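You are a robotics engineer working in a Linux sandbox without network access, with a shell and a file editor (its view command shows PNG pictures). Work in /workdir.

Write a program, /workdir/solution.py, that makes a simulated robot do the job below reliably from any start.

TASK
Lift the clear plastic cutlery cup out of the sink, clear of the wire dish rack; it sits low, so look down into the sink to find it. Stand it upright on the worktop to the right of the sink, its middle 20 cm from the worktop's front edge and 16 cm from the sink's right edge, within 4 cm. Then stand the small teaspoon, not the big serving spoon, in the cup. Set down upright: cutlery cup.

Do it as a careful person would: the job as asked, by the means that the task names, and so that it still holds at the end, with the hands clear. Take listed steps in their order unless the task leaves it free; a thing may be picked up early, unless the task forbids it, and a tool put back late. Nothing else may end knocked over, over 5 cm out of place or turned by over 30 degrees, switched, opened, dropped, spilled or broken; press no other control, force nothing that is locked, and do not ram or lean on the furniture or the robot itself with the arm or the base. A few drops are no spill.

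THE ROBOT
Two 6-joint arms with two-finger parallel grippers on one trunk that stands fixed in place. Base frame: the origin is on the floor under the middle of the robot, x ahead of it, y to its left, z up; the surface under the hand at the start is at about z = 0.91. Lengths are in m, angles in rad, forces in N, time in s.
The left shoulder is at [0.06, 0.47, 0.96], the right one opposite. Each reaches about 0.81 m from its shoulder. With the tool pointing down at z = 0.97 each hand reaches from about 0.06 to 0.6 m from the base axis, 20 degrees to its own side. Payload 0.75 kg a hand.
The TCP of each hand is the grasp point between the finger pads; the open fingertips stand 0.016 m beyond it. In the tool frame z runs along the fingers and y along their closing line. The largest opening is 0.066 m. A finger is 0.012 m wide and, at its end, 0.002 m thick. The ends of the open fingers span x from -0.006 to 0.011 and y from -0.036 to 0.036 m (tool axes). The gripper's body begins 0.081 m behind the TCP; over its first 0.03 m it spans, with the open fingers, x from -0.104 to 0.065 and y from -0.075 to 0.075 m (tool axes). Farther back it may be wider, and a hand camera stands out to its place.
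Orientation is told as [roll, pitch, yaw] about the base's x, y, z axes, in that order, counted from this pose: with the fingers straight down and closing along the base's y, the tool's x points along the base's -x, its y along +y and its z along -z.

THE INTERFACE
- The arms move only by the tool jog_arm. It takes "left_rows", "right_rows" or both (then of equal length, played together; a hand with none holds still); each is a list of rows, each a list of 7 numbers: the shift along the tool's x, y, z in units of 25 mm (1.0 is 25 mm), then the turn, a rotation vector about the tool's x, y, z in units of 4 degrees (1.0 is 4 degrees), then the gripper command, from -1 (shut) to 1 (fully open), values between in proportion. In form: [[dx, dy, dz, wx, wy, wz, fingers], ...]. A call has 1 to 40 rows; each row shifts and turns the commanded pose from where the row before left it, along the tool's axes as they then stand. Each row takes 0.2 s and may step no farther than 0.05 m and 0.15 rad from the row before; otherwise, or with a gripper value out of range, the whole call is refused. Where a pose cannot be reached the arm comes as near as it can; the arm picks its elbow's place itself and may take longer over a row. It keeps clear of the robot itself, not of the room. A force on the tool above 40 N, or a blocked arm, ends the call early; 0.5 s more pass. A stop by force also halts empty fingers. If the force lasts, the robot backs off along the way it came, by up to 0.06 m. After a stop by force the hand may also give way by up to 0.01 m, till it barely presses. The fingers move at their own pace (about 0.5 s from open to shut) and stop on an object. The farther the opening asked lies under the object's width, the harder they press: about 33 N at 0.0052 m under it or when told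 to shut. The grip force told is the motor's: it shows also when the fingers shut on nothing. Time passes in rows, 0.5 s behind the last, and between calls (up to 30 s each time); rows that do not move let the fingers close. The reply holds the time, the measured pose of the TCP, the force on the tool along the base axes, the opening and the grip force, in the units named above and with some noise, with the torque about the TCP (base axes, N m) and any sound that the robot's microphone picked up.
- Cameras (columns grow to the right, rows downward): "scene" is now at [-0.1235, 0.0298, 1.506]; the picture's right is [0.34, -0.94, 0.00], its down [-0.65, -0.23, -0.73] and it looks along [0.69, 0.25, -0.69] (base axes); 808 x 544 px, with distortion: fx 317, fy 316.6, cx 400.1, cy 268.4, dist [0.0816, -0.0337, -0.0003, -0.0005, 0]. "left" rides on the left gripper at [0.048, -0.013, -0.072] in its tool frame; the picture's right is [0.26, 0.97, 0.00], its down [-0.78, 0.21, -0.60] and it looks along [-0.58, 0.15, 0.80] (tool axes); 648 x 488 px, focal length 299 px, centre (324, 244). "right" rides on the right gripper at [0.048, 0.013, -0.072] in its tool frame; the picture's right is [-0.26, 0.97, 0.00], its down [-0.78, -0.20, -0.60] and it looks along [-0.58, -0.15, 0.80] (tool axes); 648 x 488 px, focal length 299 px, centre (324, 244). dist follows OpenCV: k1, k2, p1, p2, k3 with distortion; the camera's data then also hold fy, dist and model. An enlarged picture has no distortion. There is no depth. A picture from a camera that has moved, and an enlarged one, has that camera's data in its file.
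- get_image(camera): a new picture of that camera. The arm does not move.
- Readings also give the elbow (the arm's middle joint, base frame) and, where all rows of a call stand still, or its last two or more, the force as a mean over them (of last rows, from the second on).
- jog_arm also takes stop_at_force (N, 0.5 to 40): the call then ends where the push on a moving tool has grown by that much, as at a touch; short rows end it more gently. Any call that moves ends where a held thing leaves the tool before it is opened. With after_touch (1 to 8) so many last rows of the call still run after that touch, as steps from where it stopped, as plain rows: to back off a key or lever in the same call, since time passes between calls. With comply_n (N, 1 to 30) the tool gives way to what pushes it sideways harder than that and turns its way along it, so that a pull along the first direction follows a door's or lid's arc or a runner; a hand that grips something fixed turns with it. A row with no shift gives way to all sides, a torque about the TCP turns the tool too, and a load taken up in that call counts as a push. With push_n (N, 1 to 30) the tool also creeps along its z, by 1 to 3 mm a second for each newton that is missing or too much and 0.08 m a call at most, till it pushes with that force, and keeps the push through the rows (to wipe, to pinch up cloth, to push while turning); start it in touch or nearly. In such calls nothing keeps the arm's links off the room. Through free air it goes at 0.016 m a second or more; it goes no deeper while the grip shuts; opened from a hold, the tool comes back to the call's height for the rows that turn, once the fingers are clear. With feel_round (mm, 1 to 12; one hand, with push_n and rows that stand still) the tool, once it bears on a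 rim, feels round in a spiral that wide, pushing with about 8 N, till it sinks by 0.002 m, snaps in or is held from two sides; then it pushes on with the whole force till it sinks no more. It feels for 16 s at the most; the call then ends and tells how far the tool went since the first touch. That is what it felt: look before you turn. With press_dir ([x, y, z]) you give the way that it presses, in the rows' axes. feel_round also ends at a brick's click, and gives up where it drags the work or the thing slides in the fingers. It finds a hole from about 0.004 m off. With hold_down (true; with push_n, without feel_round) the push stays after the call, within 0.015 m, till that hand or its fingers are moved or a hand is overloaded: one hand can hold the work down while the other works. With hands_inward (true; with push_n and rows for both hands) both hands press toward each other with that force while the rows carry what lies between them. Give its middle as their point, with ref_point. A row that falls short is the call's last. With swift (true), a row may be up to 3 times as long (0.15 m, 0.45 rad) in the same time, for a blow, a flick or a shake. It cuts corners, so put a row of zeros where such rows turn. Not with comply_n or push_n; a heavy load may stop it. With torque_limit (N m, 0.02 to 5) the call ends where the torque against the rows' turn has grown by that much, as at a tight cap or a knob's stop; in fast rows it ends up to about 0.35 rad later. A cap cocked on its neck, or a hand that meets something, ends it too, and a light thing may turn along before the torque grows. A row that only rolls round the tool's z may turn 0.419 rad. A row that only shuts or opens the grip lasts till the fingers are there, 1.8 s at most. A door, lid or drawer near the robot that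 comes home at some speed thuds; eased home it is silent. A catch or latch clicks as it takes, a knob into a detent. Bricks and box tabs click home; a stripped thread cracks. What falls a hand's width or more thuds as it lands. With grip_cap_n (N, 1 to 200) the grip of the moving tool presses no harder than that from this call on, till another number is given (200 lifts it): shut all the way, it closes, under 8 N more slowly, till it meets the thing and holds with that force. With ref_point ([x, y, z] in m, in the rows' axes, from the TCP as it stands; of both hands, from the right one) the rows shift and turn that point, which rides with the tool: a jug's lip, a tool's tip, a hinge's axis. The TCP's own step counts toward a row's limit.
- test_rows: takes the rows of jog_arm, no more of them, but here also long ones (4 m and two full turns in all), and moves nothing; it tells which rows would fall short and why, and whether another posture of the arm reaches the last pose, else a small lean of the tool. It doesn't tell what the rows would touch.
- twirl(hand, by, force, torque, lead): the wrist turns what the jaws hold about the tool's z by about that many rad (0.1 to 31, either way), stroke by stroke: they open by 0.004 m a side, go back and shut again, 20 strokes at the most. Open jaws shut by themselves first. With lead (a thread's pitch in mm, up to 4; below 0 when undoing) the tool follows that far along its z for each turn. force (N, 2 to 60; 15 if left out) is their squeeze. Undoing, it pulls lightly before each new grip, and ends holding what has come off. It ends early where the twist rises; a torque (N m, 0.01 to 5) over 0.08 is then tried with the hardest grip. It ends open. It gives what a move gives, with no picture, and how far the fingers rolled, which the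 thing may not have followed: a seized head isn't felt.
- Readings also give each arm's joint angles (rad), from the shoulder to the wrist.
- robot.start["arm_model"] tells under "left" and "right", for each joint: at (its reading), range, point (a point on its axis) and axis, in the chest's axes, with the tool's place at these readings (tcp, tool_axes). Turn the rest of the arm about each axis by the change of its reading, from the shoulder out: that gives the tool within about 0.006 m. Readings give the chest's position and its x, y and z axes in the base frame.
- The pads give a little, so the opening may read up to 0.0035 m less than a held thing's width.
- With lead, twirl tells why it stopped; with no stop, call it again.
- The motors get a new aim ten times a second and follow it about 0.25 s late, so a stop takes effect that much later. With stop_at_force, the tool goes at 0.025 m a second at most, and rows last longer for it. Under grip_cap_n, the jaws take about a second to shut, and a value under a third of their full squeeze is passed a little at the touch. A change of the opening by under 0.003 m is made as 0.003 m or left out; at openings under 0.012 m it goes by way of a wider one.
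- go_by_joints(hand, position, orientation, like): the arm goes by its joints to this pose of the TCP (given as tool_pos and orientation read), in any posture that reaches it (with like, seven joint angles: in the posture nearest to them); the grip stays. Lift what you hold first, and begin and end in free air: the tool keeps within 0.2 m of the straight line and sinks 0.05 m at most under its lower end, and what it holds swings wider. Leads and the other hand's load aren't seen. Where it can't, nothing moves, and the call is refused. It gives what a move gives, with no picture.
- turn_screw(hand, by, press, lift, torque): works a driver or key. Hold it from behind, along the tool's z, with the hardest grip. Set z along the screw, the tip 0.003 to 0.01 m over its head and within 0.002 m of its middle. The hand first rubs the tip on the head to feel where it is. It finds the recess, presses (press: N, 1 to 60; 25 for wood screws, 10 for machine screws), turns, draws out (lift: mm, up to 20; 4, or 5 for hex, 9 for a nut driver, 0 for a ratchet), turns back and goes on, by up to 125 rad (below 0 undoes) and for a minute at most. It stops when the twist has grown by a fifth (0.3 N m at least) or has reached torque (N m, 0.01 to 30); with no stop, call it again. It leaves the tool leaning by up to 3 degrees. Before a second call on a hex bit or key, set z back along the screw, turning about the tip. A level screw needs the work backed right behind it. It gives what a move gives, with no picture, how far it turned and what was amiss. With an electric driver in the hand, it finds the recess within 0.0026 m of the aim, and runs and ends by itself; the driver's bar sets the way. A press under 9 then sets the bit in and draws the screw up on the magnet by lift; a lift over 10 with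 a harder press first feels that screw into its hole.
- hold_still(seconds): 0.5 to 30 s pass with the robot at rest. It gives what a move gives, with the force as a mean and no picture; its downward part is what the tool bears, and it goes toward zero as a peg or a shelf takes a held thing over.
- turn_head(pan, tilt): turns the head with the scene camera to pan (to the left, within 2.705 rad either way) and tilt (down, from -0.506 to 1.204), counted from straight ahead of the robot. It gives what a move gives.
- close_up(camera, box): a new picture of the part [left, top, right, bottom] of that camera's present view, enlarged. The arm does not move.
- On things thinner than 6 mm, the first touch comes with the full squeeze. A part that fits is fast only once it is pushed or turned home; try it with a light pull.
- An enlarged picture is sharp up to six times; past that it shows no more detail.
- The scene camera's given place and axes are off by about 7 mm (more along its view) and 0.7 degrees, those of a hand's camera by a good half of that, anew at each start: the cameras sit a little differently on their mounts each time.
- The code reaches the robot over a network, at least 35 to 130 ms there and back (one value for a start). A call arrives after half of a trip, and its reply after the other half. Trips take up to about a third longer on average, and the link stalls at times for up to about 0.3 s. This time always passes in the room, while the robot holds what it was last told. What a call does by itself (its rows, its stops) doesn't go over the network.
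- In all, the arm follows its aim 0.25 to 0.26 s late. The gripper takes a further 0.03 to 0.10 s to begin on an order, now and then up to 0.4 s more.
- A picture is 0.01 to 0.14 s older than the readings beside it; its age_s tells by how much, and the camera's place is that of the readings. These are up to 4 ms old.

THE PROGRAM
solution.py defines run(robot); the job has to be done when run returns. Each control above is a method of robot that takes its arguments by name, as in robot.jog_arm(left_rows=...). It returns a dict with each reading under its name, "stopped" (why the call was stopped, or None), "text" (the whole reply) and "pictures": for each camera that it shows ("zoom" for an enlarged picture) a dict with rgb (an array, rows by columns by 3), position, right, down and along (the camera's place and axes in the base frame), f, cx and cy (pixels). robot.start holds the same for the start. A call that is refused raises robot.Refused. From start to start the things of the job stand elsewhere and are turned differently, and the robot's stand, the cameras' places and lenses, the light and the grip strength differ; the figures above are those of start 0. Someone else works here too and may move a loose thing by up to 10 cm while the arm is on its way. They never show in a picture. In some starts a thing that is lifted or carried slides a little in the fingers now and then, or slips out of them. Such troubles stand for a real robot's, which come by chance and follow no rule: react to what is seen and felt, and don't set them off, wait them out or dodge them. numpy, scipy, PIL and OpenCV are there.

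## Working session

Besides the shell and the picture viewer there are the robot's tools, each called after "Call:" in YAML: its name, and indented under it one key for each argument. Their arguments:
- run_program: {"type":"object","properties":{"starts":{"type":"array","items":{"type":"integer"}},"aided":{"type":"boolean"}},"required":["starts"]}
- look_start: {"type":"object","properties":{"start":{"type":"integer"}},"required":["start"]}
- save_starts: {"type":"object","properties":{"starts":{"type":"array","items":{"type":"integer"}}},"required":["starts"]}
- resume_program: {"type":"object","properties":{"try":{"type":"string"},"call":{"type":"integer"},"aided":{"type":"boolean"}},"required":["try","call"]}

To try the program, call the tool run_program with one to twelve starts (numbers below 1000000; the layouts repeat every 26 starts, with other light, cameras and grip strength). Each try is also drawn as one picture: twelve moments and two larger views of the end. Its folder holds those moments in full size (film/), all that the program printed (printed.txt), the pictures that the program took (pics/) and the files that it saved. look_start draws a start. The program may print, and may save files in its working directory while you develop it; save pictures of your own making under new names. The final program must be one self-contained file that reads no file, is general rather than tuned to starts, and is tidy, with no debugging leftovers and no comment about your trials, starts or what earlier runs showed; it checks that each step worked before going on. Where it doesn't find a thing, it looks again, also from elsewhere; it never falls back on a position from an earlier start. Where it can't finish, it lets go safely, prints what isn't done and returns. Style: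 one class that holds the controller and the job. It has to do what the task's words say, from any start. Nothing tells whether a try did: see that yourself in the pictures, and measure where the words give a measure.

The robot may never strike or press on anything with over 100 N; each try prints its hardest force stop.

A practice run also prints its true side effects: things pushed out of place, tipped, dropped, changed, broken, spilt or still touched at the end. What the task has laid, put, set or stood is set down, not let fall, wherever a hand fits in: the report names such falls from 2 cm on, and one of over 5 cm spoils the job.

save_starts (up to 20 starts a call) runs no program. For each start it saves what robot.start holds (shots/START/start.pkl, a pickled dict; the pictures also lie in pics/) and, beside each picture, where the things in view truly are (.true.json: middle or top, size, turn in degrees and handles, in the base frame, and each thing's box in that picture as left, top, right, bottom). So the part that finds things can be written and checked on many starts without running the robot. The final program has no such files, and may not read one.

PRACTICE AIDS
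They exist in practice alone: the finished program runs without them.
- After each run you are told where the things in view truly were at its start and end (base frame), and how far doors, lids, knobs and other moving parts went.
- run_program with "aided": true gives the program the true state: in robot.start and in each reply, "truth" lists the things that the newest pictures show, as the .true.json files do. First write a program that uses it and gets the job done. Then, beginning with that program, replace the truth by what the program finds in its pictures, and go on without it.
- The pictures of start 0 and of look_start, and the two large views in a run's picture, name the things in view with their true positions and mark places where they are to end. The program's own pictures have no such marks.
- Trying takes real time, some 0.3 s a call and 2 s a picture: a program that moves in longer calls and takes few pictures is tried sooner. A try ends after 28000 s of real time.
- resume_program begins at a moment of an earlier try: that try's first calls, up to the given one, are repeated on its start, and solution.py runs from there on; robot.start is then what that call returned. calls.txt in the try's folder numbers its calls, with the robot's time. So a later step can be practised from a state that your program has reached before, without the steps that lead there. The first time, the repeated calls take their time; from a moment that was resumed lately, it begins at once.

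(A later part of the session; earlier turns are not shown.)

```bash
cd /workdir && cat src/50_control.py
```

```text
# ----------------------------------------------------------------- the job

class CutleryJob:
    """Controller for the two arms, and the job."""

    def __init__(self, robot):
        self.robot = robot
        self.state = robot.start
        self.troubles = RuntimeError, ValueError, robot.Refused
        chest = np.array(robot.start["chest position"])
        self.arms = {h: read_arm(robot.start["arm_model"][h], chest) for h in HANDS}
        self.errors = {camera: np.zeros(12) for camera in (*HANDS, "scene")}
        self.mount = {h: inverted(self.tool(h)) @ make_view(robot.start["pictures"][h], h, None).told for h in HANDS}
        self.leading = {h: np.zeros(6) for h in HANDS}
        self.lead = {h: np.zeros(6) for h in HANDS}
        self.aim = {h: self.joints(h) for h in HANDS}
        self.opening = {h: OPEN for h in HANDS}
        self.cup_shape, self.spoon_shape = cup_shape(), spoon_shape()
        self.cup_grasps, self.spoon_grasps = cup_grasps(), spoon_grasps()
        self.overview = self.sink = self.edge = self.goal = self.things = None
        self.cup = self.spoon = self.held = self.empty_cup = None
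        self.asides, self.cup_shows, self.delivered = [], False, False

    # ------------------------------------------------------------- motion

    def readings(self, hand):
        return np.array(self.state[hand + "_joint angles"])[JOINTS]

    def joints(self, hand):
        return self.readings(hand) + self.errors[hand][:6]

    def tool(self, hand):
        return forward(self.arms[hand], self.joints(hand))

    def follow(self, hand, path):
        """Take the joints along a path, leading each by its sag and friction."""
        side, aim, commands = self.leading[hand], self.joints(hand), []
        for q in path:
            moving = ((q - aim) * side > 0) | (np.abs(q - aim) > 0.002)
            side, aim = np.where(moving, np.sign(q - aim), side), np.where(moving, q, aim)
            commands.append(aim + side * FRICTION - SAG)
        rows = self.rows_for(hand, [self.joints(hand) + self.lead[hand], *commands])
        self.leading[hand], self.lead[hand], self.aim[hand] = side, side * FRICTION - SAG, aim
        return self.jog(hand, rows)

    def relax(self, hand):
        """Stop pressing on what the last move ran into."""
        rows = self.rows_for(hand, [self.aim[hand] + self.lead[hand], self.joints(hand) - SAG])
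        self.leading[hand], self.lead[hand], self.aim[hand] = np.zeros(6), -SAG, self.joints(hand)
        return self.jog(hand, rows)

    def rows_for(self, hand, commands):
        poses, rows = forward(self.arms[hand], np.array(commands) - self.errors[hand][:6]), []
        for start, end in zip(poses, poses[1:]):
            change = difference(start, end)
            count = int(max(norm(change[:3]) / 0.048, norm(change[3:]) / 0.145)) + 1
            parts = between(start, end, np.linspace(0, 1, count + 1))
            rows += list(difference(parts[:-1], parts[1:]) / np.repeat([0.025, np.radians(4)], 3))
        return rows

    def jog(self, hand, rows):
        """Play rows with the fingers as set; False if the robot ended them early."""
        fingers = 2 * self.opening[hand] / OPEN - 1
        for first in range(0, len(rows), 40):
            batch = [[*map(float, row), fingers] for row in rows[first:first + 40]]
            self.state = self.robot.jog_arm(**{hand + "_rows": batch})
            if self.state["stopped"]:
                log("STOPPED", self.state["stopped"])
                self.aim[hand] = self.joints(hand)
                if "now the measured" in self.state["stopped"]:  # the robot has reset its commanded pose
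                    self.lead[hand] = np.zeros(6)
                return False
        return True

    def grip(self, hand, opening):
        self.opening[hand] = opening
        self.jog(hand, np.zeros((2, 6)))
        return self.state[hand + "_opening"]

    def shares(self, hand, end, step):
        change = difference(self.tool(hand), end)
        return eased(int(max(norm(change[:3]), 0.25 * norm(change[3:])) / step) + 2)

    def move(self, hand, pose, step=0.02, within=None):
        """Straight move, trimmed afterwards until the TCP is `within` that distance."""
        for _ in range(4 if within else 1):
            path = inverse(self.arms[hand], between(self.tool(hand), pose, self.shares(hand, pose, step)))
            if not self.smooth(hand, path) or not self.follow(hand, path):
                return False
            if within and norm(origin(self.tool(hand)) - origin(pose)) < within:
                break
        return True

    def smooth(self, hand, path):
        return bool((np.abs(np.diff([self.joints(hand), *path], axis=0)) < 0.6).all())

    def travel(self, hand, pose, step=0.035, squeeze=0.004):
        """Move through free air: straight if that is clear, else by the joints in a rising arc.

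        The way may lack `squeeze` of the room that is wanted around it.
        """
        start, end = self.joints(hand), inverse(self.arms[hand], pose)
        if np.isnan(end).any():
            return False
        paths = [inverse(self.arms[hand], between(self.tool(hand), pose, self.shares(hand, pose, step)))]
        for rise in (0, 0.08, 0.16, 0.3, 0.45, 0.65):
            t = eased(int(max(len(paths[0]), np.abs(end - start).max() / 0.15) + 16 * rise) + 1)[:, None]
            paths.append(start + t * (end - start) - rise * np.minimum(1, 4 * np.minimum(t, 1 - t)) * np.eye(6)[1])
        ends = np.array([start, end])
        if slack(paths[0]).min() < min(0.1, slack(ends).min() - 0.03) or not self.smooth(hand, paths[0]):
            del paths[0]
        room, places = self.clearance(hand, ends, self.cup), origin(forward(self.arms[hand], ends))
        lacking = []
        for path in paths:
            away = norm(origin(forward(self.arms[hand], path))[:, None] - places)
            wanted = np.minimum((room - 0.004 + 0.2 * away).min(1), 0.025)
            lacking.append(max((wanted - self.clearance(hand, path, self.cup)).max(), 0))
        if min(lacking) > 0: log("travel", hand, np.round(lacking, 3), room.round(3))
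        return min(lacking) < squeeze and self.follow(hand, paths[np.argmin(lacking)])

    def parking(self, hand):
        shoulder = self.arms[hand].shoulder
        outward = turn(Z, 0.4 * np.sign(shoulder[1]))
        return frame(outward @ TOOL_DOWN, shoulder * [1, 1, 0] + outward @ [0.25, 0, TOP + 0.24])

    def park(self, hand):
        parked = norm(origin(self.tool(hand)) - origin(self.parking(hand))) < 0.03
        return parked or self.travel(hand, self.parking(hand), squeeze=0.012)

    # ----------------------------------------------------------- planning

    def above_worktop(self, points):
        """Distance from the worktop and from the sink's walls."""
        local = placed(inverted(self.sink), points)
        return gap(local[..., :2].min(-1), local[..., 2])

    def from_things(self, points):
        """Distance from what else stands on the worktop."""
        local = placed(inverted(self.sink), points)
        cells = np.clip((local[..., :2] - WORK_AREA[0]) / 0.002, 0, np.array(self.things.shape) - 1).astype(int)
        return np.minimum(gap(self.things[cells[..., 0], cells[..., 1]], local[..., 2] - 0.10),
                          self.edge + BACK_ROW - local[..., 0])

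    def clearance(self, hand, q, cup, touching=False):
        """Least distance of hand, forearm and load from the room; `touching` frees fingertips and load."""
        arm = self.arms[hand]
        tools = forward(arm, q)
        wrist = origin(backed(tools, arm.hand))[:, None]
        links = np.concatenate([wrist + 0.04 * axes(tools)[:, None, :, 2],
                                wrist + np.linspace(0, 0.6, 4)[:, None] * (elbow_of(arm, q)[:, None] - wrist)], 1)
        load = [placed(inverted(self.held.grasp), self.held.shape.lowest)] if self.held and not touching else []
        points = np.concatenate([links, placed(tools, np.concatenate([BODY, *load, FINGERS]))], 1)
        worktop = self.above_worktop(points)
        walls = np.ones_like(worktop)
        for pose in () if cup is None else np.reshape(cup, (-1, 4, 4)):
            walls = np.minimum(walls, from_cup(points, pose))
        if touching:
            worktop[:, -len(FINGERS):] = walls[:, -len(FINGERS):6 - len(FINGERS)] = 1
        room = np.min([worktop, walls, self.from_things(points)], 0)
        room[:, :links.shape[1]] -= 0.04
        return room.min(1)

    def ease(self, hand, pose_sets, cup, touching=False):
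        """How comfortably the arm takes all poses of a set: 1 is ample, 0 and less impossible."""
        q = inverse(self.arms[hand], np.array(pose_sets))
        score = np.minimum(slack(q).min(0) / 0.3, 1)
        for postures in q:
            able = score > 0
            room = self.clearance(hand, postures[able], cup, touching)
            score[able] = np.minimum(score[able], np.where(room > 0.006, room / 0.025, 0))
        return score

    def eases(self, grasps, poses, raised, cup=None):
        """For each hand, the ease of each grasp (columns) on a thing at each pose (rows) and raised from there."""
        tools = np.reshape(poses, (-1, 1, 4, 4)) @ grasps.poses
        ways = [tools, backed(tools, 0.07), np.reshape(raised, (-1, 1, 4, 4)) @ grasps.poses]
        scores = np.array([self.ease(hand, ways, cup, touching=True) for hand in HANDS])
        return np.where(scores > 0, scores / (1 + grasps.costs), -1)

    def viewpoint(self, hand, target, distance, swing=0.0, roam=0.0):
        """A comfortable tool pose from which the hand camera looks down on a point.

        With `roam` it may aim that far beside it, so as to see as much open worktop as it can.
        """
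        count, random = 4000, np.random.default_rng(0)
        noise = random.normal(size=(6, count))
        sight = unit(np.array([-0.3, 0.0, 1.0]))
        yaw = heading(target - self.arms[hand].shoulder) + swing + 0.7 * noise[0]
        R = from_rotvec(random.normal(size=(count, 3)) * [0.3, 0.3, 0]) @ turn(Z, yaw) @ TOOL_DOWN
        aims = target + roam * noise[1:4].T * [1, 1, 0]
        eyes = aims - (distance + 0.04 * noise[4])[:, None] * (R @ sight)
        tools = frame(R, eyes - R @ origin(self.mount[hand]))
        cost = (np.arccos(-(R @ sight)[:, 2]) / 0.3) ** 2 + (noise[[0, 1, 2, 4] if roam else [0, 4]] ** 2).sum(0)
        if roam:
            around = np.array([[x, y, 0.016] for x in (-0.02, 0.004, 0.025) for y in (-0.05, 0, 0.05)])
            spots = on_plane(eyes[:, None], placed(tools, around) - eyes[:, None], TOP)
            u, v, _ = np.moveaxis(placed(inverted(self.sink), spots), -1, 0)
            cost += 2.0 * ((u < self.edge) | (u > 0.35) | ((u > 0) & (v > 0))).sum(1)
        able = self.ease(hand, [tools, shifted(tools, -0.025 * Z)], self.cup)
        cost += 10 * (1 - able)
        return tools[np.where(able > 0.3, cost, np.inf).argmin()] if able.max() > 0.3 else None

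    def spots(self, low, high):
        """Free points of the worktop within a rectangle in the sink's frame."""
        points = plane_grid(self.sink, low, high, 0.03).reshape(-1, 3)
        return points[self.from_things(points) > 0.09]

    def footing(self, points):
        """How far points of the worktop are from its front edge and from the sink."""
        u, v, _ = np.moveaxis(placed(inverted(self.sink), points), -1, 0)
        return np.minimum(u - self.edge, -np.minimum(u, v))

    def from_hiding(self, cup, spoons):
        """How far lying spoons are from the part of the worktop that a cup covers for the scene camera."""
        eye = origin(self.overview.pose)
        behind = on_plane(eye, placed(cup, np.linspace(0, CUP_HEIGHT, 3)[:, None] * Z) - eye, TOP)
        return from_spoon(behind, spoons).min(-1)

    def roomy_rests(self, cups):
        """Poses in which to lay the spoon in between, to the right and well away from these cups."""
        points = self.spots((self.edge + 0.09, -0.5), (0.12, -0.2))
        return upright(points[norm(points[:, None] - origin(cups)).min(1) > 0.18], 12)

    def tight_rests(self, cups):
        """The same with less room, toward the sink."""
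        poses = upright(self.spots((self.edge + 0.05, -0.32), (0.15, 0.06)), 12)
        steady = self.footing(placed(poses, SPOON_HALF * np.array([X, -X]))).min(1) > 0.03
        return poses[steady & np.all([self.from_hiding(cup, poses) > 0.1 for cup in cups], 0)]

    def cup_rests(self, aside):
        """Poses in which to stand the cup in between; each time that it is set `aside`, somewhere new."""
        points = self.spots((self.edge + 0.06, -0.52 if aside else -0.25), (0.1, 0.03))
        free = (self.footing(points) > 0.05) & (from_spoon(points, self.spoon) > (0.14 if aside else 0.075))
        if aside:
            free &= norm(points[:, None] - [self.goal, *self.asides]).min(1) > 0.13
        return upright(points[free], 12)

    @staticmethod
    def best_transfer(picks, puts, targets, final, bonus=0.0):
        """The hand, grasp and target that do best for ease at both ends and for bonus; and the most ease of all."""
        ease = np.minimum(picks, puts)
        if ease.size == 0:
            return Record(final=final, ease=-1)
        h, t, g = np.unravel_index(np.where(ease > 0, ease + 0.1 * (picks + puts) + bonus, -9).argmax(), ease.shape)
        return Record(hand=HANDS[h], grasp=g, target=targets[t], final=final, ease=ease[h, t, g], most=ease.max())

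    @staticmethod
    def with_onward(rests, ends):
        """The eases at resting poses, each no more than that of going on from there to the end."""
        onward = np.minimum(rests, ends.max(1, keepdims=True)).max((0, 2))
        return np.minimum(rests, onward[:, None])

    def plan_cup(self, aside=False):
        """Straight to the goal if an arm can; else, or to get it `aside`, to a place from which one can."""
        grasps, depth = self.cup_grasps, TOP - origin(self.cup)[2]
        picks = self.eases(grasps, self.cup, shifted(self.cup, (depth + 0.035) * Z))
        if depth > 0.01:
            outward = np.radians(grasps.walls) + heading(axes(self.cup)[:, 0]) - heading(axes(self.sink)[:, 0])
            picks = np.where(np.cos(outward) > 0.7, picks, -1)
        goals = upright(self.goal, 36)
        ends = self.eases(grasps, goals, shifted(goals, 0.04 * Z))
        direct = self.best_transfer(picks, ends, goals, True)
        if direct.ease > 0.45 and not aside:
            return direct
        stops = self.cup_rests(aside)
        rests = self.with_onward(self.eases(grasps, stops, shifted(stops, 0.04 * Z)), ends)
        bonus = 5 * np.minimum(self.footing(origin(stops)), 0.09)
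        staged = self.best_transfer(picks, rests, stops, False, bonus[:, None])
        return staged if aside or staged.ease > direct.most + 0.15 else direct

    def plan_spoon(self, cup):
        """Into the cup if an arm can, else to a place from which one can; never left under or behind the cup."""
        grasps, goals, raised = self.spoon_grasps, standing_in(cup), shifted(self.spoon, 0.05 * Z)
        ends = np.where(grasps.alongs < -0.03, self.eases(grasps, goals, entering(goals), cup), -1)
        side_on = np.abs(axes(goals)[:, :, 1] @ unit(origin(cup) - origin(self.overview.pose)))
        toward_wall = np.cos(4 * heading(axes(inverted(cup) @ goals)[..., 0]))
        bonus = 0.3 * side_on + 0.2 * toward_wall + axes(goals)[:, 2, 0]
        direct = self.best_transfer(self.eases(grasps, self.spoon, raised, cup), ends, goals, True, bonus[:, None])
        if cup is not self.cup and self.from_hiding(cup, self.spoon) < 0.095:
            direct.ease = direct.most = -1
        if direct.ease > 0.45:
            return direct
        picks = self.eases(grasps, self.spoon, raised, self.cup)
        cups = np.array([cup, self.cup] if self.cup_on_worktop() else [cup])
        for stops in (self.roomy_rests(cups), self.tight_rests(cups)):
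            rests = self.with_onward(self.eases(grasps, stops, shifted(stops, 0.05 * Z), cups), ends)
            bonus = 2 * np.minimum(self.footing(origin(stops)), 0.18) - 0.3 * norm(origin(stops) - origin(self.spoon))
            staged = self.best_transfer(picks, rests, stops, False, bonus[:, None])
            if staged.ease > max(direct.most + 0.1, 0):
                return staged
            if direct.ease > 0:
                break
        return direct

    # ------------------------------------------------------------ looking

    def picture(self, camera, box=None):
        """A new picture, or an enlarged part of one, with its camera's pose corrected."""
        if camera in HANDS:
            self.state = self.robot.hold_still(seconds=0.5)
        if box is None:
            picture = self.robot.get_image(camera=camera)["pictures"][camera]
        else:
            picture = self.robot.close_up(camera=camera, box=box)["pictures"]["zoom"]
        view = make_view(picture, camera, self.readings(camera) if camera in HANDS else None)
        view.pose = corrected(view, self.arms, self.errors)
        parts = {h: arm_outlines(self.arms[h], self.joints(h), self.state[h + "_opening"]) for h in HANDS}
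        view.hidden = covered(view, parts[camera][:2] if camera in HANDS else parts["left"] + parts["right"])
        return view

    def zoom(self, points, view=None):
        """An enlarged picture of some points, from the camera of a view or else from the scene camera."""
        view = self.overview if view is None or view.camera == "scene" else view
        pixels = project(view, np.reshape(points, (-1, 3)))
        size = np.array(view.rgb.shape[1::-1])
        half = size * np.clip((np.ptp(pixels, axis=0) / size).max(), 1 / 6, 1) / 2
        middle = np.clip((pixels.min(0) + pixels.max(0)) / 2, half, size - half)
        return self.picture(view.camera, [int(k) for k in (*(middle - half), *(middle + half))])

    def zoom_on(self, *points, view=None):
        return self.zoom(np.array(points)[:, None] + 0.08 * np.array([X, -X, Y, -Y, Z, -Z]), view)

    def zoom_on_worktop(self):
        return self.zoom(placed(self.sink, np.array(list(itertools.product(*zip(*WORK_AREA), [0])))))

    def zoom_on_goal(self):
        return self.zoom_on(self.goal + 0.04 * Z, self.goal + 0.1 * Z)

    def survey(self):
        """Find the sink and the worktop's front edge with the scene camera."""
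        for pan, tilt in ((0.0, 0.8), (0.3, 0.9), (-0.3, 0.7)):
            self.robot.turn_head(pan=pan, tilt=tilt)
            self.overview = self.picture("scene")
            self.sink = find_sink_corner(self.overview)
            if self.sink is None:
                continue
            away, left, _ = axes(self.sink).T
            edge = find_border(self.overview, origin(self.sink), left, away, (-0.5, 0.1), (-0.22, -0.03))
            if edge is not None:
                self.edge = (edge.point - origin(self.sink)) @ away
                return
        raise RuntimeError("the sink and the worktop's edge are not to be seen")

    def bare_worktop(self, view):
        """An undistorted view in which the sink, the cup and all beyond the front edge count as hidden."""
        pixels = np.stack(np.meshgrid(*map(np.arange, view.hidden.shape[::-1])), -1)
        rays = np.dstack([(pixels - view.centre) / view.f, np.ones(view.hidden.shape)]) @ axes(view.pose).T
        rays[..., 2] = np.minimum(rays[..., 2], -0.01)
        spots = placed(inverted(self.sink), on_plane(origin(view.pose), rays, TOP))
        off = (spots[..., 0] < self.edge + 0.005) | (spots[..., :2].min(-1) > -0.005)
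        for height in np.linspace(0, CUP_HEIGHT, 5) if self.cup_on_worktop() else ():
            beside = on_plane(origin(view.pose), rays, TOP + height) - origin(self.cup)
            off |= norm(beside[..., :2]) < 0.045 + 0.22 * height
        return altered(view, hidden=view.hidden | off)

    def map_things(self, view):
        """Map what else stands on the worktop; what the cup or an arm hides stays as it was."""
        grid = plane_grid(self.sink, *WORK_AREA, 0.002)
        u, v, _ = np.moveaxis(placed(inverted(self.sink), grid), -1, 0)
        things = find_things(view, grid) & (u > self.edge + 0.04) & (v < -0.02)
        if self.things is not None:
            things = np.where(unhidden(self.bare_worktop(view), project(view, grid)), things, self.things < 0)
        things &= from_spoon(grid, self.spoon) > 0.03
        self.things = 0.002 * (ndimage.distance_transform_edt(~things) - ndimage.distance_transform_edt(things)
                               if things.any() else np.full(things.shape, 500))

    def calibrate(self):
        """Find the arms' joint offsets and the cameras' mounting errors from views of the worktop.

        Returns the views that showed its pattern. An arm whose camera is dazzled goes by its readings.
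        """
        grid = plane_grid(self.sink, (self.edge + 0.02, -0.5), (0.33, 0.25), 0.001)
        u, v, _ = np.moveaxis(placed(inverted(self.sink), grid), -1, 0)
        open_top = (u < -0.015) | (v < -0.015)
        views = [self.zoom(placed(self.sink, np.array([[-0.14, -0.36, 0], [0.25, 0.04, 0], [-0.14, 0.04, 0]])))]
        for hand, across in (("right", -0.25), ("left", -0.12)):
            target = placed(self.sink, np.array([0.03, across, 0]))
            for swing, distance in ((-0.8, 0.27), (0.0, 0.21), (0.0, 0.31), (0.8, 0.25)):
                pose = self.viewpoint(hand, target, distance, swing, roam=0.06)
                if pose is not None and self.travel(hand, pose):
                    views.append(self.picture(hand))
            self.park(hand)
        specks = [speckles(view, grid, open_top) for view in views]
        matches = {(i, j): match_speckles(specks[i], specks[j]) for j in range(len(views)) for i in range(j)}
        matches = {pair: rays for pair, rays in matches.items() if rays is not None}
        log("matches", len(matches), "of", len(views))
        require(matches, "the cameras show too little of the worktop")
        self.errors = solve_errors(views, matches, self.arms)
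        for view in (self.overview, *views):
            view.pose = corrected(view, self.arms, self.errors)
        return [views[k] for k in np.unique(list(matches))]

    def measure_goal(self, views):
        """Settle the sink's frame and the front edge from calibrated views, and with them the cup's place."""
        corner, (away, left, _) = origin(self.sink), axes(self.sink).T
        borders = [find_border(self.overview, corner, *lie) for lie in (
            (away, -left, (0.04, 0.34), (-0.04, 0.05)), (left, -away, (0.04, 0.34), (-0.04, 0.05)))]
        if None not in borders:
            side, front = borders
            R = turn(Z, heading(side.way + np.cross(front.way, Z)))
            self.sink = frame(R, side.point + R[:, 0] * ((front.point - side.point) @ R[:, 0]))
        corner, (away, left, _) = origin(self.sink), axes(self.sink).T
        overhead = [view for view in views if (origin(view.pose) - corner) @ away > self.edge + 0.02]
        edges = [find_border(view, corner, left, away, (-0.5, 0.2), (self.edge - 0.02, self.edge + 0.06))
                 for view in overhead]
        edges = [(edge.point - corner) @ away for edge in edges if edge is not None]
        log("edges", round(self.edge, 3), np.round(edges, 3))
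        if edges:
            self.edge = np.median(edges)
        self.goal = placed(self.sink, np.array([self.edge + FROM_EDGE, -FROM_SINK, 0]))
```

```bash
cd /workdir && cat src/60_job.py
```

```text
    @staticmethod
    def match(views, shape, guesses, depth=0.001):
        """The best fit of a resting thing; `depth` is how unsure its height is."""
        return fit(views, shape, guesses, np.array([0.005, 0.005, depth, *np.radians([shape.rocks, 1, 3])]))

    def match_again(self, view, shape, pose, depth):
        """The best fit of a thing that is at `pose` or has been pushed a little way from there."""
        view = self.bare_worktop(view) if shape is self.spoon_shape else view
        pushed, _ = search(view, shape, pose, (-0.1, -0.1), (0.1, 0.1), keep=3, turns=range(-32, 33, 4))
        return self.match([view], shape, [pose, *pushed], depth)

    def candidates(self, view, shape):
        """Likely poses of a thing that has its middle on the worktop, and isn't far from a hand camera."""
        guesses, scores = search(view, shape, self.sink, (self.edge, -0.6), (0.28, 0.15), keep=120)
        valid = origin(inverted(self.sink) @ guesses)[:, :2].min(1) < -0.015
        if view.camera in HANDS:
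            valid &= norm(origin(guesses) - origin(view.pose)) < 0.55
        if shape is self.spoon_shape:
            scores = scores - 2 * np.array([clutter(view, guess) for guess in guesses])
        return list(guesses[valid][np.argsort(-scores[valid])[:6]])

    def closer(self, view, shape, found):
        """A promising fit, made again in an enlarged picture."""
        if found.support < 0.7 * shape.sure:
            return found
        view = self.zoom_on(placed(found.pose, shape.middle), view=view)
        return self.match([self.bare_worktop(view) if shape is self.spoon_shape else view], shape,
                          [found.pose, found.pose @ frame(turn(Z, np.pi), 0)])

    def find_cup(self, view, last=None):
        """Where a view shows the cup on the worktop; a little less proof will do near its `last` place."""
        shape = self.cup_shape
        guesses = self.candidates(view, shape) + ([] if last is None else [last])
        if not guesses:
            return None
        found = self.closer(view, shape, self.match([view], shape, guesses))
        log("  find cup", view.camera, "%.2f" % found.support, origin(found.pose).round(3), round(np.degrees(heading(axes(found.pose)[:, 0]))))
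        expected = last is not None and norm(origin(found.pose) - origin(last)) < 0.025
        return levelled(found.pose, TOP) if found.support > (0.8 if expected else 1) * shape.sure else None

    def find_spoon(self, view):
        """Where a view shows the teaspoon lying on the worktop; crockery around a likeness counts against it."""
        shape, view = self.spoon_shape, self.bare_worktop(view)
        fits = [self.match([view], shape, [guess]) for guess in self.candidates(view, shape)]
        if not fits:
            return None

        def proof(result):
            return result.support - 2 * clutter(view, result.pose)

        found = self.closer(view, shape, max(fits, key=proof))
        log("  find sp", view.camera, "%.2f %.2f" % (found.support, clutter(view, found.pose)), origin(found.pose).round(3), round(np.degrees(heading(axes(found.pose)[:, 0]))))
        return levelled(found.pose, TOP) if proof(found) > shape.sure else None

    def look_down(self, hand, target, distance):
        pose = self.viewpoint(hand, target, distance)
        return self.picture(hand) if pose is not None and self.travel(hand, pose) else None

    def look_over_worktop(self, find, likely=None):
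        """Search the worktop with the hand cameras, beginning at a `likely` point."""
        looks = [] if likely is None else [(hand, likely, 0.28) for hand in ("right", "left")]
        looks += [(hand, placed(self.sink, np.array([u, v, 0])), 0.36) for hand, u, v in (
            ("right", 0.05, -0.2), ("left", 0.0, -0.03), ("right", 0.2, -0.2), ("right", 0.05, -0.42))]
        for hand, target, distance in looks:
            view = self.look_down(hand, target, distance)
            pose = None if view is None else find(view)
            self.park(hand)
            if pose is not None:
                return pose
        return None

    def locate_cup(self, view):
        """The cup on the worktop, from a scene view or, if it stood there and doesn't show, from the hands."""
        last = self.cup if self.cup_on_worktop() else None
        cup = self.find_cup(view, last)
        self.cup_shows = cup is not None
        if cup is None and last is not None:
            return self.look_over_worktop(lambda near: self.find_cup(near, last), placed(last, self.cup_shape.middle))
        return cup

    def look_into_sink(self):
        """Search the sink for the cup from above, at all depths."""
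        for u, v in ((0.13, 0.13), (0.09, 0.09), (0.2, 0.2), (0.13, 0.33)):
            view = self.look_down("left", placed(self.sink, np.array([u, v, -0.15])), 0.33)
            if view is None:
                continue
            guesses = [guess for depth in (0.3, 0.26, 0.22, 0.18) for guess in search(
                view, self.cup_shape, shifted(self.sink, -depth * Z), (0.04, 0.04), (u + 0.17, v + 0.17), keep=3)[0]]
            found = self.match([view], self.cup_shape, guesses, depth=0.015)
            log("  sink", "%.2f %.2f" % (found.support, found.quality), origin(found.pose).round(3))
            if found.support > 0.55:
                return levelled(found.pose, origin(found.pose)[2])
        self.park("left")
        return None

    def spoon_stands(self):
        """Whether the cup, compared with its picture when empty, now has the spoon standing in it.

        It takes more proof if the spoon left the fingers before its bowl was on the cup's floor.
        """
        view, poses = changes(self.zoom_on_goal(), self.empty_cup), leaning_in(self.cup, 6000)
        support, _ = edge_support([edge_maps(view, self.goal)], self.spoon_shape, poses, 2)
        found = fit([view], self.spoon_shape, poses[np.argsort(-support)[:4]],
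                    np.array([0.002, 0.002, 0.002, *np.radians([15, 2, 2])]))
        log("  stands %.2f" % found.support)
        return found.support > (0.3 if self.delivered else 0.8)

    # ----------------------------------------------------------- handling

    def holding(self):
        return self.state[self.held.hand + "_opening"] > 0.0005

    def carried(self):
        return self.tool(self.held.hand) @ inverted(self.held.grasp)

    def settle(self, hand, reach):
        """Lower the tool step by step, by `reach` at most, until it falls behind because something stops it."""
        start, drops, least = self.tool(hand), np.arange(0, reach, 0.0015), 0
        path = inverse(self.arms[hand], shifted(start, -drops[:, None] * Z))
        for before, q, drop in zip(path, path[1:], drops[1:]):
            if np.isnan(q).any() or not self.jog(hand, self.rows_for(hand, self.lead[hand] + [before, q])):
                break
            self.aim[hand] = q
            lag = drop - (origin(start) - origin(self.tool(hand)))[2]
            least = min(least, lag)
            log("    settle %.1f" % (1e3 * lag))
            if lag - least > 0.004:
                break
        self.relax(hand)

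    def hover(self, hand, shape, pose, grasp):
        """Bring the open hand over its grasp and see from there where the thing is now."""
        depth, lost = TOP - origin(pose)[2], "the %s is no longer where it was" % shape.name
        for _ in range(3):
            above = backed(pose @ grasp, 0.075)
            if depth > 0.01 and origin(self.tool(hand))[2] > TOP:
                require(self.travel(hand, shifted(above, max(depth - 0.07, 0) * Z)), "no way over the sink")
            require((depth > 0.01 or self.travel(hand, above)) and self.move(hand, above, within=0.003),
                    "no way to the " + shape.name)
            found = self.match_again(self.picture(hand), shape, pose, 0.005 if depth > 0.01 else 0.001)
            log("  hover %.2f %.2f" % (found.quality, found.visible), (difference(pose, found.pose) * [1e3, 1e3, 1e3, 57, 57, 57]).round())
            require(found.quality > 0.75 * shape.sure and found.visible > 0.35, lost)
            found = levelled(found.pose, origin(found.pose)[2] if depth > 0.01 else TOP)
            shift, pose = norm(origin(found @ grasp) - origin(pose @ grasp)), found
            require(shift < 0.04, lost)
            if shift < 0.015:
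                return pose
        raise RuntimeError(lost)

    def lift(self, hand, shape, pose, height):
        """Pinch the thing at `pose` and raise it that high over the worktop."""
        opening = self.grip(hand, SHUT)
        log("  shut %.4f" % opening)
        require(0.0005 < opening < 0.012, "the fingers missed the " + shape.name)
        tool = self.tool(hand)
        self.held = Record(hand=hand, shape=shape, grasp=inverted(pose) @ tool, home=pose)
        rise = TOP - origin(pose)[2] + height
        for up, step in ((0.03, 0.008), (rise, 0.02)):
            require(self.move(hand, shifted(tool, up * Z), step) and self.holding(),
                    "the %s did not come up" % shape.name)

    def carry(self, targets, raised, preference):
        """Take what is held over the target that suits the arm best, and return this target."""
        hand, tools, overs = self.held.hand, targets @ self.held.grasp, raised @ self.held.grasp
        ease = self.ease(hand, [tools, backed(tools, 0.07), overs], self.cup, touching=True)
        best = np.where(ease > 0, np.minimum(ease, 0.5) + preference, -9).argmax()
        log("  carry %.2f" % ease[best], best)
        require(ease[best] > 0 and self.travel(hand, overs[best], step=0.025) and self.holding(),
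                "the %s did not get to its place" % self.held.shape.name)
        return targets[best]

    def carry_over(self, target, height):
        """Carry to that height over a place on the worktop, turned and drawn in as little as the arm needs."""
        angles = np.radians([0, -10, 10, -20, 20, -35, 35, -60, 60])
        inward = unit((self.arms[self.held.hand].shoulder - origin(target)) * [1, 1, 0])
        targets = target @ frame(turn(Z, angles), 0)
        targets = np.concatenate([targets, shifted(targets, 0.01 * inward)])
        return self.carry(targets, shifted(targets, height * Z), -0.3 * np.r_[np.abs(angles), np.abs(angles) + 1])

    def release(self, hand, opening):
        """Part the fingers a little, draw them back and up, and only then open them wide."""
        self.grip(hand, max(opening, self.opening[hand]))
        self.held = None
        self.move(hand, backed(self.tool(hand), 0.075), step=0.015)
        low = TOP + 0.07 - origin(self.tool(hand))[2]
        if low > 0:
            self.move(hand, shifted(self.tool(hand), low * Z))
        self.grip(hand, OPEN)

    def set_down(self, target):
        """Lower what is held until it rests on the target, and leave it there."""
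        hand, shape, tool = self.held.hand, self.held.shape, target @ self.held.grasp
        require(self.move(hand, shifted(tool, 0.022 * Z), step=0.015) and self.holding()
                and self.move(hand, shifted(tool, 0.009 * Z), step=0.005), "the %s did not come down" % shape.name)
        self.settle(hand, 0.032 if shape is self.cup_shape else 0.011)
        log("  down", (1e3 * (origin(self.tool(hand)) - origin(tool))).round(1))
        if shape is self.cup_shape:
            self.cup = target
        self.release(hand, shape.ajar)

    def check_held_cup(self):
        """See whether the cup has slid or swung in the fingers."""
        hand, cup = self.held.hand, self.carried()
        found = fit([self.picture(hand), self.zoom_on(placed(cup, self.cup_shape.middle))], self.cup_shape,
                    [shifted(cup, -slide * Z) for slide in (0, 0.012, 0.024)],
                    np.array([0.004, 0.0012, 0.005, *np.radians([0.7, 3, 0.7])]), self.held.grasp)
        log("  held cup %.2f %.2f" % (found.quality, found.visible), (difference(cup, found.pose) * [1e3, 1e3, 1e3, 57, 57, 57]).round())
        if found.quality > 0.33 and found.visible > 0.25:
            self.held.grasp = inverted(found.pose) @ self.tool(hand)

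    def check_held_spoon(self):
        """See that the cup is still there, and whether the spoon has slid or swung in the fingers."""
        spoon, tool = self.carried(), self.tool(self.held.hand)
        view = self.zoom_on(origin(spoon), origin(self.cup) + 0.08 * Z)
        cup = self.match([view], self.cup_shape, [self.cup])
        log("  cup below %.2f %.2f" % (cup.quality, cup.visible), (difference(self.cup, cup.pose) * [1e3, 1e3, 1e3, 57, 57, 57]).round())
        if self.cup_shows and cup.visible > 0.3:
            require(cup.quality > 0.3 and norm(origin(cup.pose) - origin(self.cup)) < 0.012,
                    "the cutlery cup is no longer where it was")
        if unhidden(view, project(view, placed(spoon, self.spoon_shape.points))).mean() < 0.6:
            log("  spoon hidden")
            return
        pinch = frame(np.eye(3), placed(self.held.grasp, FINGERTIP - 0.004 * Z))
        swings = frame(turn(Y, np.radians([-10, 0, 10, 20, 30])), 0)
        rolls = [0] if self.state[self.held.hand + "_opening"] > 0.004 else [0, 90, -90]
        found = max((fit([view], self.spoon_shape, spoon @ pinch @ swings @ roll @ inverted(pinch),
                         np.array([0.004, 0.0007, 0.002, *np.radians([2, 4, 0.3])]), pinch @ inverted(roll))
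                     for roll in frame(turn(X, np.radians(rolls)), 0)), key=lambda result: result.support)
        log("  held spoon %.2f %.2f" % (found.quality, found.visible), (difference(spoon, found.pose) * [1e3, 1e3, 1e3, 57, 57, 57]).round())
        if found.quality > 0.7 and found.visible > 0.5:
            R = from_rotvec(np.cross(axes(spoon)[:, 0], axes(found.pose)[:, 0])) @ axes(spoon)
            self.held.grasp = inverted(frame(R, placed(found.pose, SPOON_TIP) - R @ SPOON_TIP)) @ tool

    def move_cup(self, plan):
        require(plan.ease > 0, "no arm can take the cutlery cup to its place")
        log("CUP", plan.hand, "%.2f" % plan.ease, plan.final, plan.grasp, origin(plan.target).round(3), "t", round(self.state["time_s"]))
        self.park("right" if plan.hand == "left" else "left")
        hand, shape, grasp = plan.hand, self.cup_shape, self.cup_grasps.poses[plan.grasp]
        self.cup_grasps.costs[plan.grasp] += 0.3
        cup = self.hover(hand, shape, self.cup, grasp)
        self.grip(hand, shape.ajar)
        require(self.move(hand, cup @ grasp, step=0.012, within=0.002), "the fingers did not get over the cup's wall")
        self.cup = None
        self.lift(hand, shape, cup, 0.035)
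        self.check_held_cup()
        target = self.carry_over(plan.target, 0.035)
        self.check_held_cup()
        self.set_down(self.carry_over(target, 0.03))
        self.cup_grasps.costs[plan.grasp] -= 0.3

    def move_spoon(self, plan):
        log("SPOON", plan.hand, "%.2f" % plan.ease, plan.final, plan.grasp, self.spoon_grasps.poses[plan.grasp][:3, 2:].T.round(3).tolist(), origin(plan.target).round(3), "t", round(self.state["time_s"]))
        hand, shape, grasp = plan.hand, self.spoon_shape, self.spoon_grasps.poses[plan.grasp]
        self.spoon_grasps.costs[plan.grasp] += 0.3
        spoon = self.hover(hand, shape, self.spoon, grasp)
        self.grip(hand, shape.ajar)
        require(self.move(hand, shifted(spoon @ grasp, 0.018 * Z), within=0.0015)
                and self.move(hand, shifted(spoon @ grasp, 0.006 * Z), step=0.005),
                "the fingers did not get down to the teaspoon")
        self.settle(hand, 0.015)
        log("  table", (1e3 * (origin(inverted(spoon) @ self.tool(hand)) - origin(grasp))).round(1))
        self.spoon = None
        self.lift(hand, shape, spoon, 0.05)
        if plan.final:
            self.stand_spoon(plan.target)
        else:
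            self.set_down(self.carry_over(plan.target, 0.045))
        self.spoon_grasps.costs[plan.grasp] -= 0.3

    def stand_spoon(self, planned):
        """Lower the held spoon into the cup until its bowl is on the floor, and let it lean on the rim."""
        hand, targets = self.held.hand, standing_in(self.cup)
        preference = -0.3 * norm(to_rotvec(transposed(axes(planned)) @ axes(targets)))
        self.carry(targets, entering(targets), preference)
        self.check_held_spoon()
        tool = self.carry(targets, entering(targets), preference) @ self.held.grasp
        require(self.move(hand, shifted(tool, 0.012 * Z), step=0.012) and self.move(hand, tool, step=0.003),
                "the teaspoon did not go into the cup")
        log("  in", (1e3 * (origin(self.tool(hand)) - origin(tool))).round(1), self.state[hand + "_opening"])
        self.delivered = self.holding()
        self.relax(hand)
        self.release(hand, self.spoon_shape.ajar)

    def put_back(self):
        """Return what is held to where it was taken from."""
        home, hand = self.held.home, self.held.hand
        if norm((origin(self.carried()) - origin(home))[:2]) > 0.02:
            self.travel(hand, shifted(home @ self.held.grasp, (TOP + 0.04 - origin(home)[2]) * Z), step=0.025)
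        require(norm((origin(self.carried()) - origin(home))[:2]) < 0.02, "no way back")
        self.set_down(home)

    def let_go(self):
        """After a mishap, put back what is still held, or else lower it where it is, and take the hand away."""
        for _ in range(3):
            with suppress(*self.troubles):
                if self.held and self.holding():
                    self.put_back()
        for hand in HANDS:
            with suppress(*self.troubles):
                if self.held and self.held.hand == hand and self.holding():
                    self.settle(hand, 0.3)
                if self.opening[hand] < OPEN or origin(self.tool(hand))[2] < TOP + 0.05:
                    self.release(hand, self.spoon_shape.ajar)

    # ------------------------------------------------------------ the job

    def prepare(self):
        for hand in HANDS:
            self.move(hand, self.parking(hand), step=0.04)
        self.survey()
        self.map_things(self.zoom_on_worktop())
        self.measure_goal(self.calibrate())
        log("goal", self.goal.round(4), "t", round(self.state["time_s"]))

    def cup_on_worktop(self):
        return self.cup is not None and origin(self.cup)[2] > TOP - 0.01

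    def cup_in_place(self, within=0.02):
        return self.cup is not None and norm(origin(self.cup) - self.goal) < within

    def next_step(self):
        """With both arms out of the way, see how things stand and do what is due; True when nothing is."""
        require(all([self.park(hand) for hand in HANDS]), "an arm can't get out of the way")
        view = self.zoom_on_worktop()
        self.cup = self.locate_cup(view)
        if self.empty_cup is not None and self.cup_in_place(0.027):
            if self.spoon_stands():
                return True
            self.delivered = False
        if not self.delivered:
            self.spoon = self.find_spoon(view)
            if self.spoon is None:
                self.spoon = self.look_over_worktop(self.find_spoon)
        self.map_things(view)
        if self.cup_in_place():
            self.spoon_step()
        else:
            self.cup_step()
        return False

    def cup_step(self):
        """Bring the cup toward its place, once the spoon lies where it can be taken afterwards."""
        plan = None if self.spoon is None else self.plan_spoon(frame(np.eye(3), self.goal))
        if plan is not None and plan.ease > 0 and not plan.final:
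            self.move_spoon(plan)
            return
        if self.cup is None:
            self.cup = self.look_into_sink()
        if self.cup is None:
            self.cup = self.look_over_worktop(self.find_cup)
        require(self.cup is not None, "the cutlery cup is not to be seen")
        if not self.cup_in_place():
            self.move_cup(self.plan_cup())

    def cup_in_the_way(self):
        """Whether the cup may hide the spoon, or leaves the hands too little room to take it."""
        if self.spoon is None:
            return not self.asides
        raised = shifted(self.spoon, 0.05 * Z)
        beside, without = (self.eases(self.spoon_grasps, self.spoon, raised, cup).max() for cup in (self.cup, None))
        return len(self.asides) < 3 and beside < 0.25 and without > max(beside + 0.1, 0)

    def spoon_step(self):
        """Bring the spoon toward the cup, or first set the cup aside."""
        if self.cup_in_the_way():
            plan = self.plan_cup(aside=True)
            if plan.ease > 0:
                self.asides.append(origin(plan.target))
                self.move_cup(plan)
                return
        require(self.spoon is not None, "the teaspoon is not to be seen")
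        plan = self.plan_spoon(self.cup)
        require(plan.ease > 0, "no arm can take the teaspoon")
        if plan.final:
            self.empty_cup = self.zoom_on_goal()
        self.move_spoon(plan)

    def run(self):
        setbacks = 0
        for _ in range(26):
            try:
                if self.goal is None:
                    self.prepare()
                if self.next_step():
                    print("Done: the cutlery cup stands in its place with the teaspoon in it.")
                    return
            except self.troubles as trouble:
                print("Setback:", trouble)
                log("SETBACK", trouble)
                self.let_go()
                setbacks += 1
                if setbacks == 12:
                    break
        print("Not done:", "standing the teaspoon in the cup." if self.cup_in_place()
              else "placing the cutlery cup and standing the teaspoon in it.")


def run(robot):
    CutleryJob(robot).run()
```

```bash
cd /workdir && cat t20.py | head -60; echo ------; cat e6.py; echo ------; cat e9.py; echo -----; cat p11.py; echo ----; cat lg.sh; cat lib.py | tail -30
```

```text
from lib import *
import lib
class R_: Refused=KeyError
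def job(D):
    r=R_();r.start=pickle.load(open('shots/0/start.pkl','rb'));j=CutleryJob(r)
    j.sink,j.edge,j.goal,j.errors,j.arms=D.sink,D.edge,D.goal,D.errors,D.arms;j.closer=lambda v,s,f:f;return j
lib.log=lambda *w:print(*w,end=' ')
for n in sys.argv[1:]:
    D=load(n);j=job(D);V=[(i,hide(D,v)) for i,v in enumerate(D.log) if v.tag=='next_step'];first=V[0][1]
    j.spoon=None;j.map_things(first);j.spoon=j.find_spoon(first);j.map_things(first);print()
    for i,v in V[1:8]:
        j.cup=D.log[i+2].cup if i+2<len(D.log) else v.cup
        print(n[9:],i,end='');j.find_spoon(v);j.find_spoon(altered(v,rgb=np.minimum(changes(v,first).rgb,UNCHANGED)));print()
    for i,v in [(i,v) for i,v in enumerate(D.log) if v.tag=='look_over_worktop'][:6]:
        j.cup=v.cup;print(i,end='');j.find_spoon(hide(D,v));print()
------


import pickle, sys, traceback
class Dev(CutleryJob):
    views=[]
    def picture(self,camera,box=None):
        v=super().picture(camera,box)
        f=sys._getframe(1)
        while f.f_code.co_name in('zoom','zoom_on','zoom_on_worktop','look_down','zoom_on_goal','closer'): f=f.f_back
        v.tag=f.f_code.co_name;v.tools={h:self.tool(h) for h in HANDS};v.opening={h:self.state[h+'_opening'] for h in HANDS}
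        v.expect=self.carried() if self.held else None;v.cup=self.cup;v.spoon=self.spoon;v.truth=[]
        self.views.append(v);return v
def run(robot):
    np.set_printoptions(suppress=True,linewidth=200)
    j=Dev(robot)
    try: j.run()
    finally:
        for v in j.views: v.pose=corrected(v,j.arms,j.errors);v.rgb=v.hidden=None
        pickle.dump(dict(log=j.views,arms=j.arms,errors=j.errors,sink=j.sink,edge=j.edge,goal=j.goal,mount=j.mount),open('log.pkl','wb'))
------


class Gather(Dev):
    def peek(self):
        for hand in HANDS:
            for d in (0.2,0.26):
                pose=self.viewpoint(hand,placed(self.cup,self.cup_shape.middle),d)
                if pose is not None and self.travel(hand,pose): self.picture(hand)
            self.park(hand)
    def spoon_step(self):
        if self.spoon is not None and self.plan_spoon(self.cup).final: self.peek()
        super().spoon_step()
    def stand_spoon(self,planned):
        hand, targets = self.held.hand, standing_in(self.cup)
        preference = -0.3 * norm(to_rotvec(transposed(axes(planned)) @ axes(targets)))
        self.carry(targets, entering(targets), preference)
        self.check_held_spoon()
        tool = self.carry(targets, entering(targets), preference) @ self.held.grasp
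        share=np.random.default_rng().uniform(.3,.9);log('DROP',share)
        self.move(hand,between(self.tool(hand),tool,[share])[0],step=.012)
        self.release(hand,self.spoon_shape.ajar);self.park(hand);self.spoon_stands();self.peek();raise SystemExit
    def run(self):
        try: super().run()
        except SystemExit: pass
Dev=Gather
-----
from p1 import *
import sys
def pushes(j,st,base,n,seed):
    r=np.random.default_rng(seed);d=r.uniform(.045,.1,n);a=r.uniform(0,2*np.pi,n);t=np.radians(r.uniform(-25,25,n))
    P=shifted(base@frame(turn(Z,t),0),d[:,None]*turn(Z,a)[...,0])
    return P[(j.footing(origin(P))>.04)&(norm((origin(P)-st)[:,:2]-[.61,-.23])>.1)]
if __name__=='__main__':
  done=set();tot=[]
  for s in range(26):
    j,st=setup(s);key=tuple(st[:2].round(2))
    if key in done: continue
    done.add(key);j.spoon=None;chain=[]
    for k in range(3):
        p=j.plan_cup();j.cup=p.target;chain.append(p.target)
        if p.final: break
    o=[]
    for base in chain:
        P=pushes(j,st,base,200,s);e=j.eases(j.cup_grasps,P,shifted(P,.035*Z)).max((0,2))
        o.append('%s h%.0f none %.2f low %.2f'%(origin(base)[:2].round(2),np.degrees(heading(axes(base)[:,0])),(e<=0).mean(),(e<.15).mean()))
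    print(s,st[:2].round(2),' | '.join(o))
----
#!/bin/bash
# compact log view
python - "$@" <<'PY'
import sys,re
t=open(f'/workdir/runs/{sys.argv[1]}/log.txt').read()
t=re.sub(r'\n    settle (\S+)',r' s\1',t);t=t.replace('cutlery cup','cup').replace('teaspoon','sp');t=re.sub(r' +',' ',t).replace('. ',' ').replace('.]',']').replace('[ ','[')
t=re.sub(r'\n (?!find cup)',' |',t)
L=t.split('\n');a,b=(int(x) for x in (sys.argv[2:]+['0','999'])[:2]) if len(sys.argv)>2 else (0,999)
print('\n'.join(L[a:b]))
PY
    return frame(turn(Z,np.radians(t['yaw']+90)),[*t['centre'][:2],t['foot_top_z'][0]])@frame(np.eye(3),[0,0.009,0])
def spoon_true(v):
    t=tr(v,'teaspoon')
    return None if t is None else frame(turn(Z,np.radians(t['yaw'])),[*t['centre'][:2],TOP])
def ortho(v,T,half=0.075,step=0.00025,lines=True):
    g=plane_grid(T,(-half,-half),(half+step/2,half+step/2),step)
    im=rectify(v,g)[0][::-1,::-1,::-1].astype(np.uint8).copy()
    if lines:
        n=round(0.01/step);c=len(im)//2
        for t in range(c%n,len(im),n): im[t,::4]=(0,0,255);im[::4,t]=(0,0,255)
        im[c]=(0,0,255);im[:,c]=(0,0,255)
    return im
def hide(D,v):
    if getattr(v,'hidden',None) is not None: return v
    G=[]
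    for h in HANDS:
        if v.camera in (h,'scene'):
            q=v.q+D.errors[h][:6] if v.camera==h else inverse(D.arms[h],v.tools[h])
            g=arm_outlines(D.arms[h],q,v.opening[h]);G+=g[:2] if v.camera==h else g
    v.hidden=covered(v,G);return v
def draw(v,shape,T,im=None,col=(0,0,255)):
    if im is None:
        im=v.rgb[...,::-1].copy()
        c,_=cv2.findContours(v.hidden,cv2.RETR_LIST,cv2.CHAIN_APPROX_SIMPLE);cv2.drawContours(im,c,-1,(0,255,255),1)
    if T is not None:
        for p in project(v,placed(T,shape.points[shape.edges>0])):
            if abs(p).max()<3000: cv2.circle(im,(int(p[0]*8),int(p[1]*8)),6,col,-1,cv2.LINE_AA,3)
    return im
CUP,SP=cup_shape(),spoon_shape()
RUNS=sorted(f.split('/')[-2] for f in glob.glob('/workdir/runs/*/log.pkl') if f.split('/')[-2]>='007')
```

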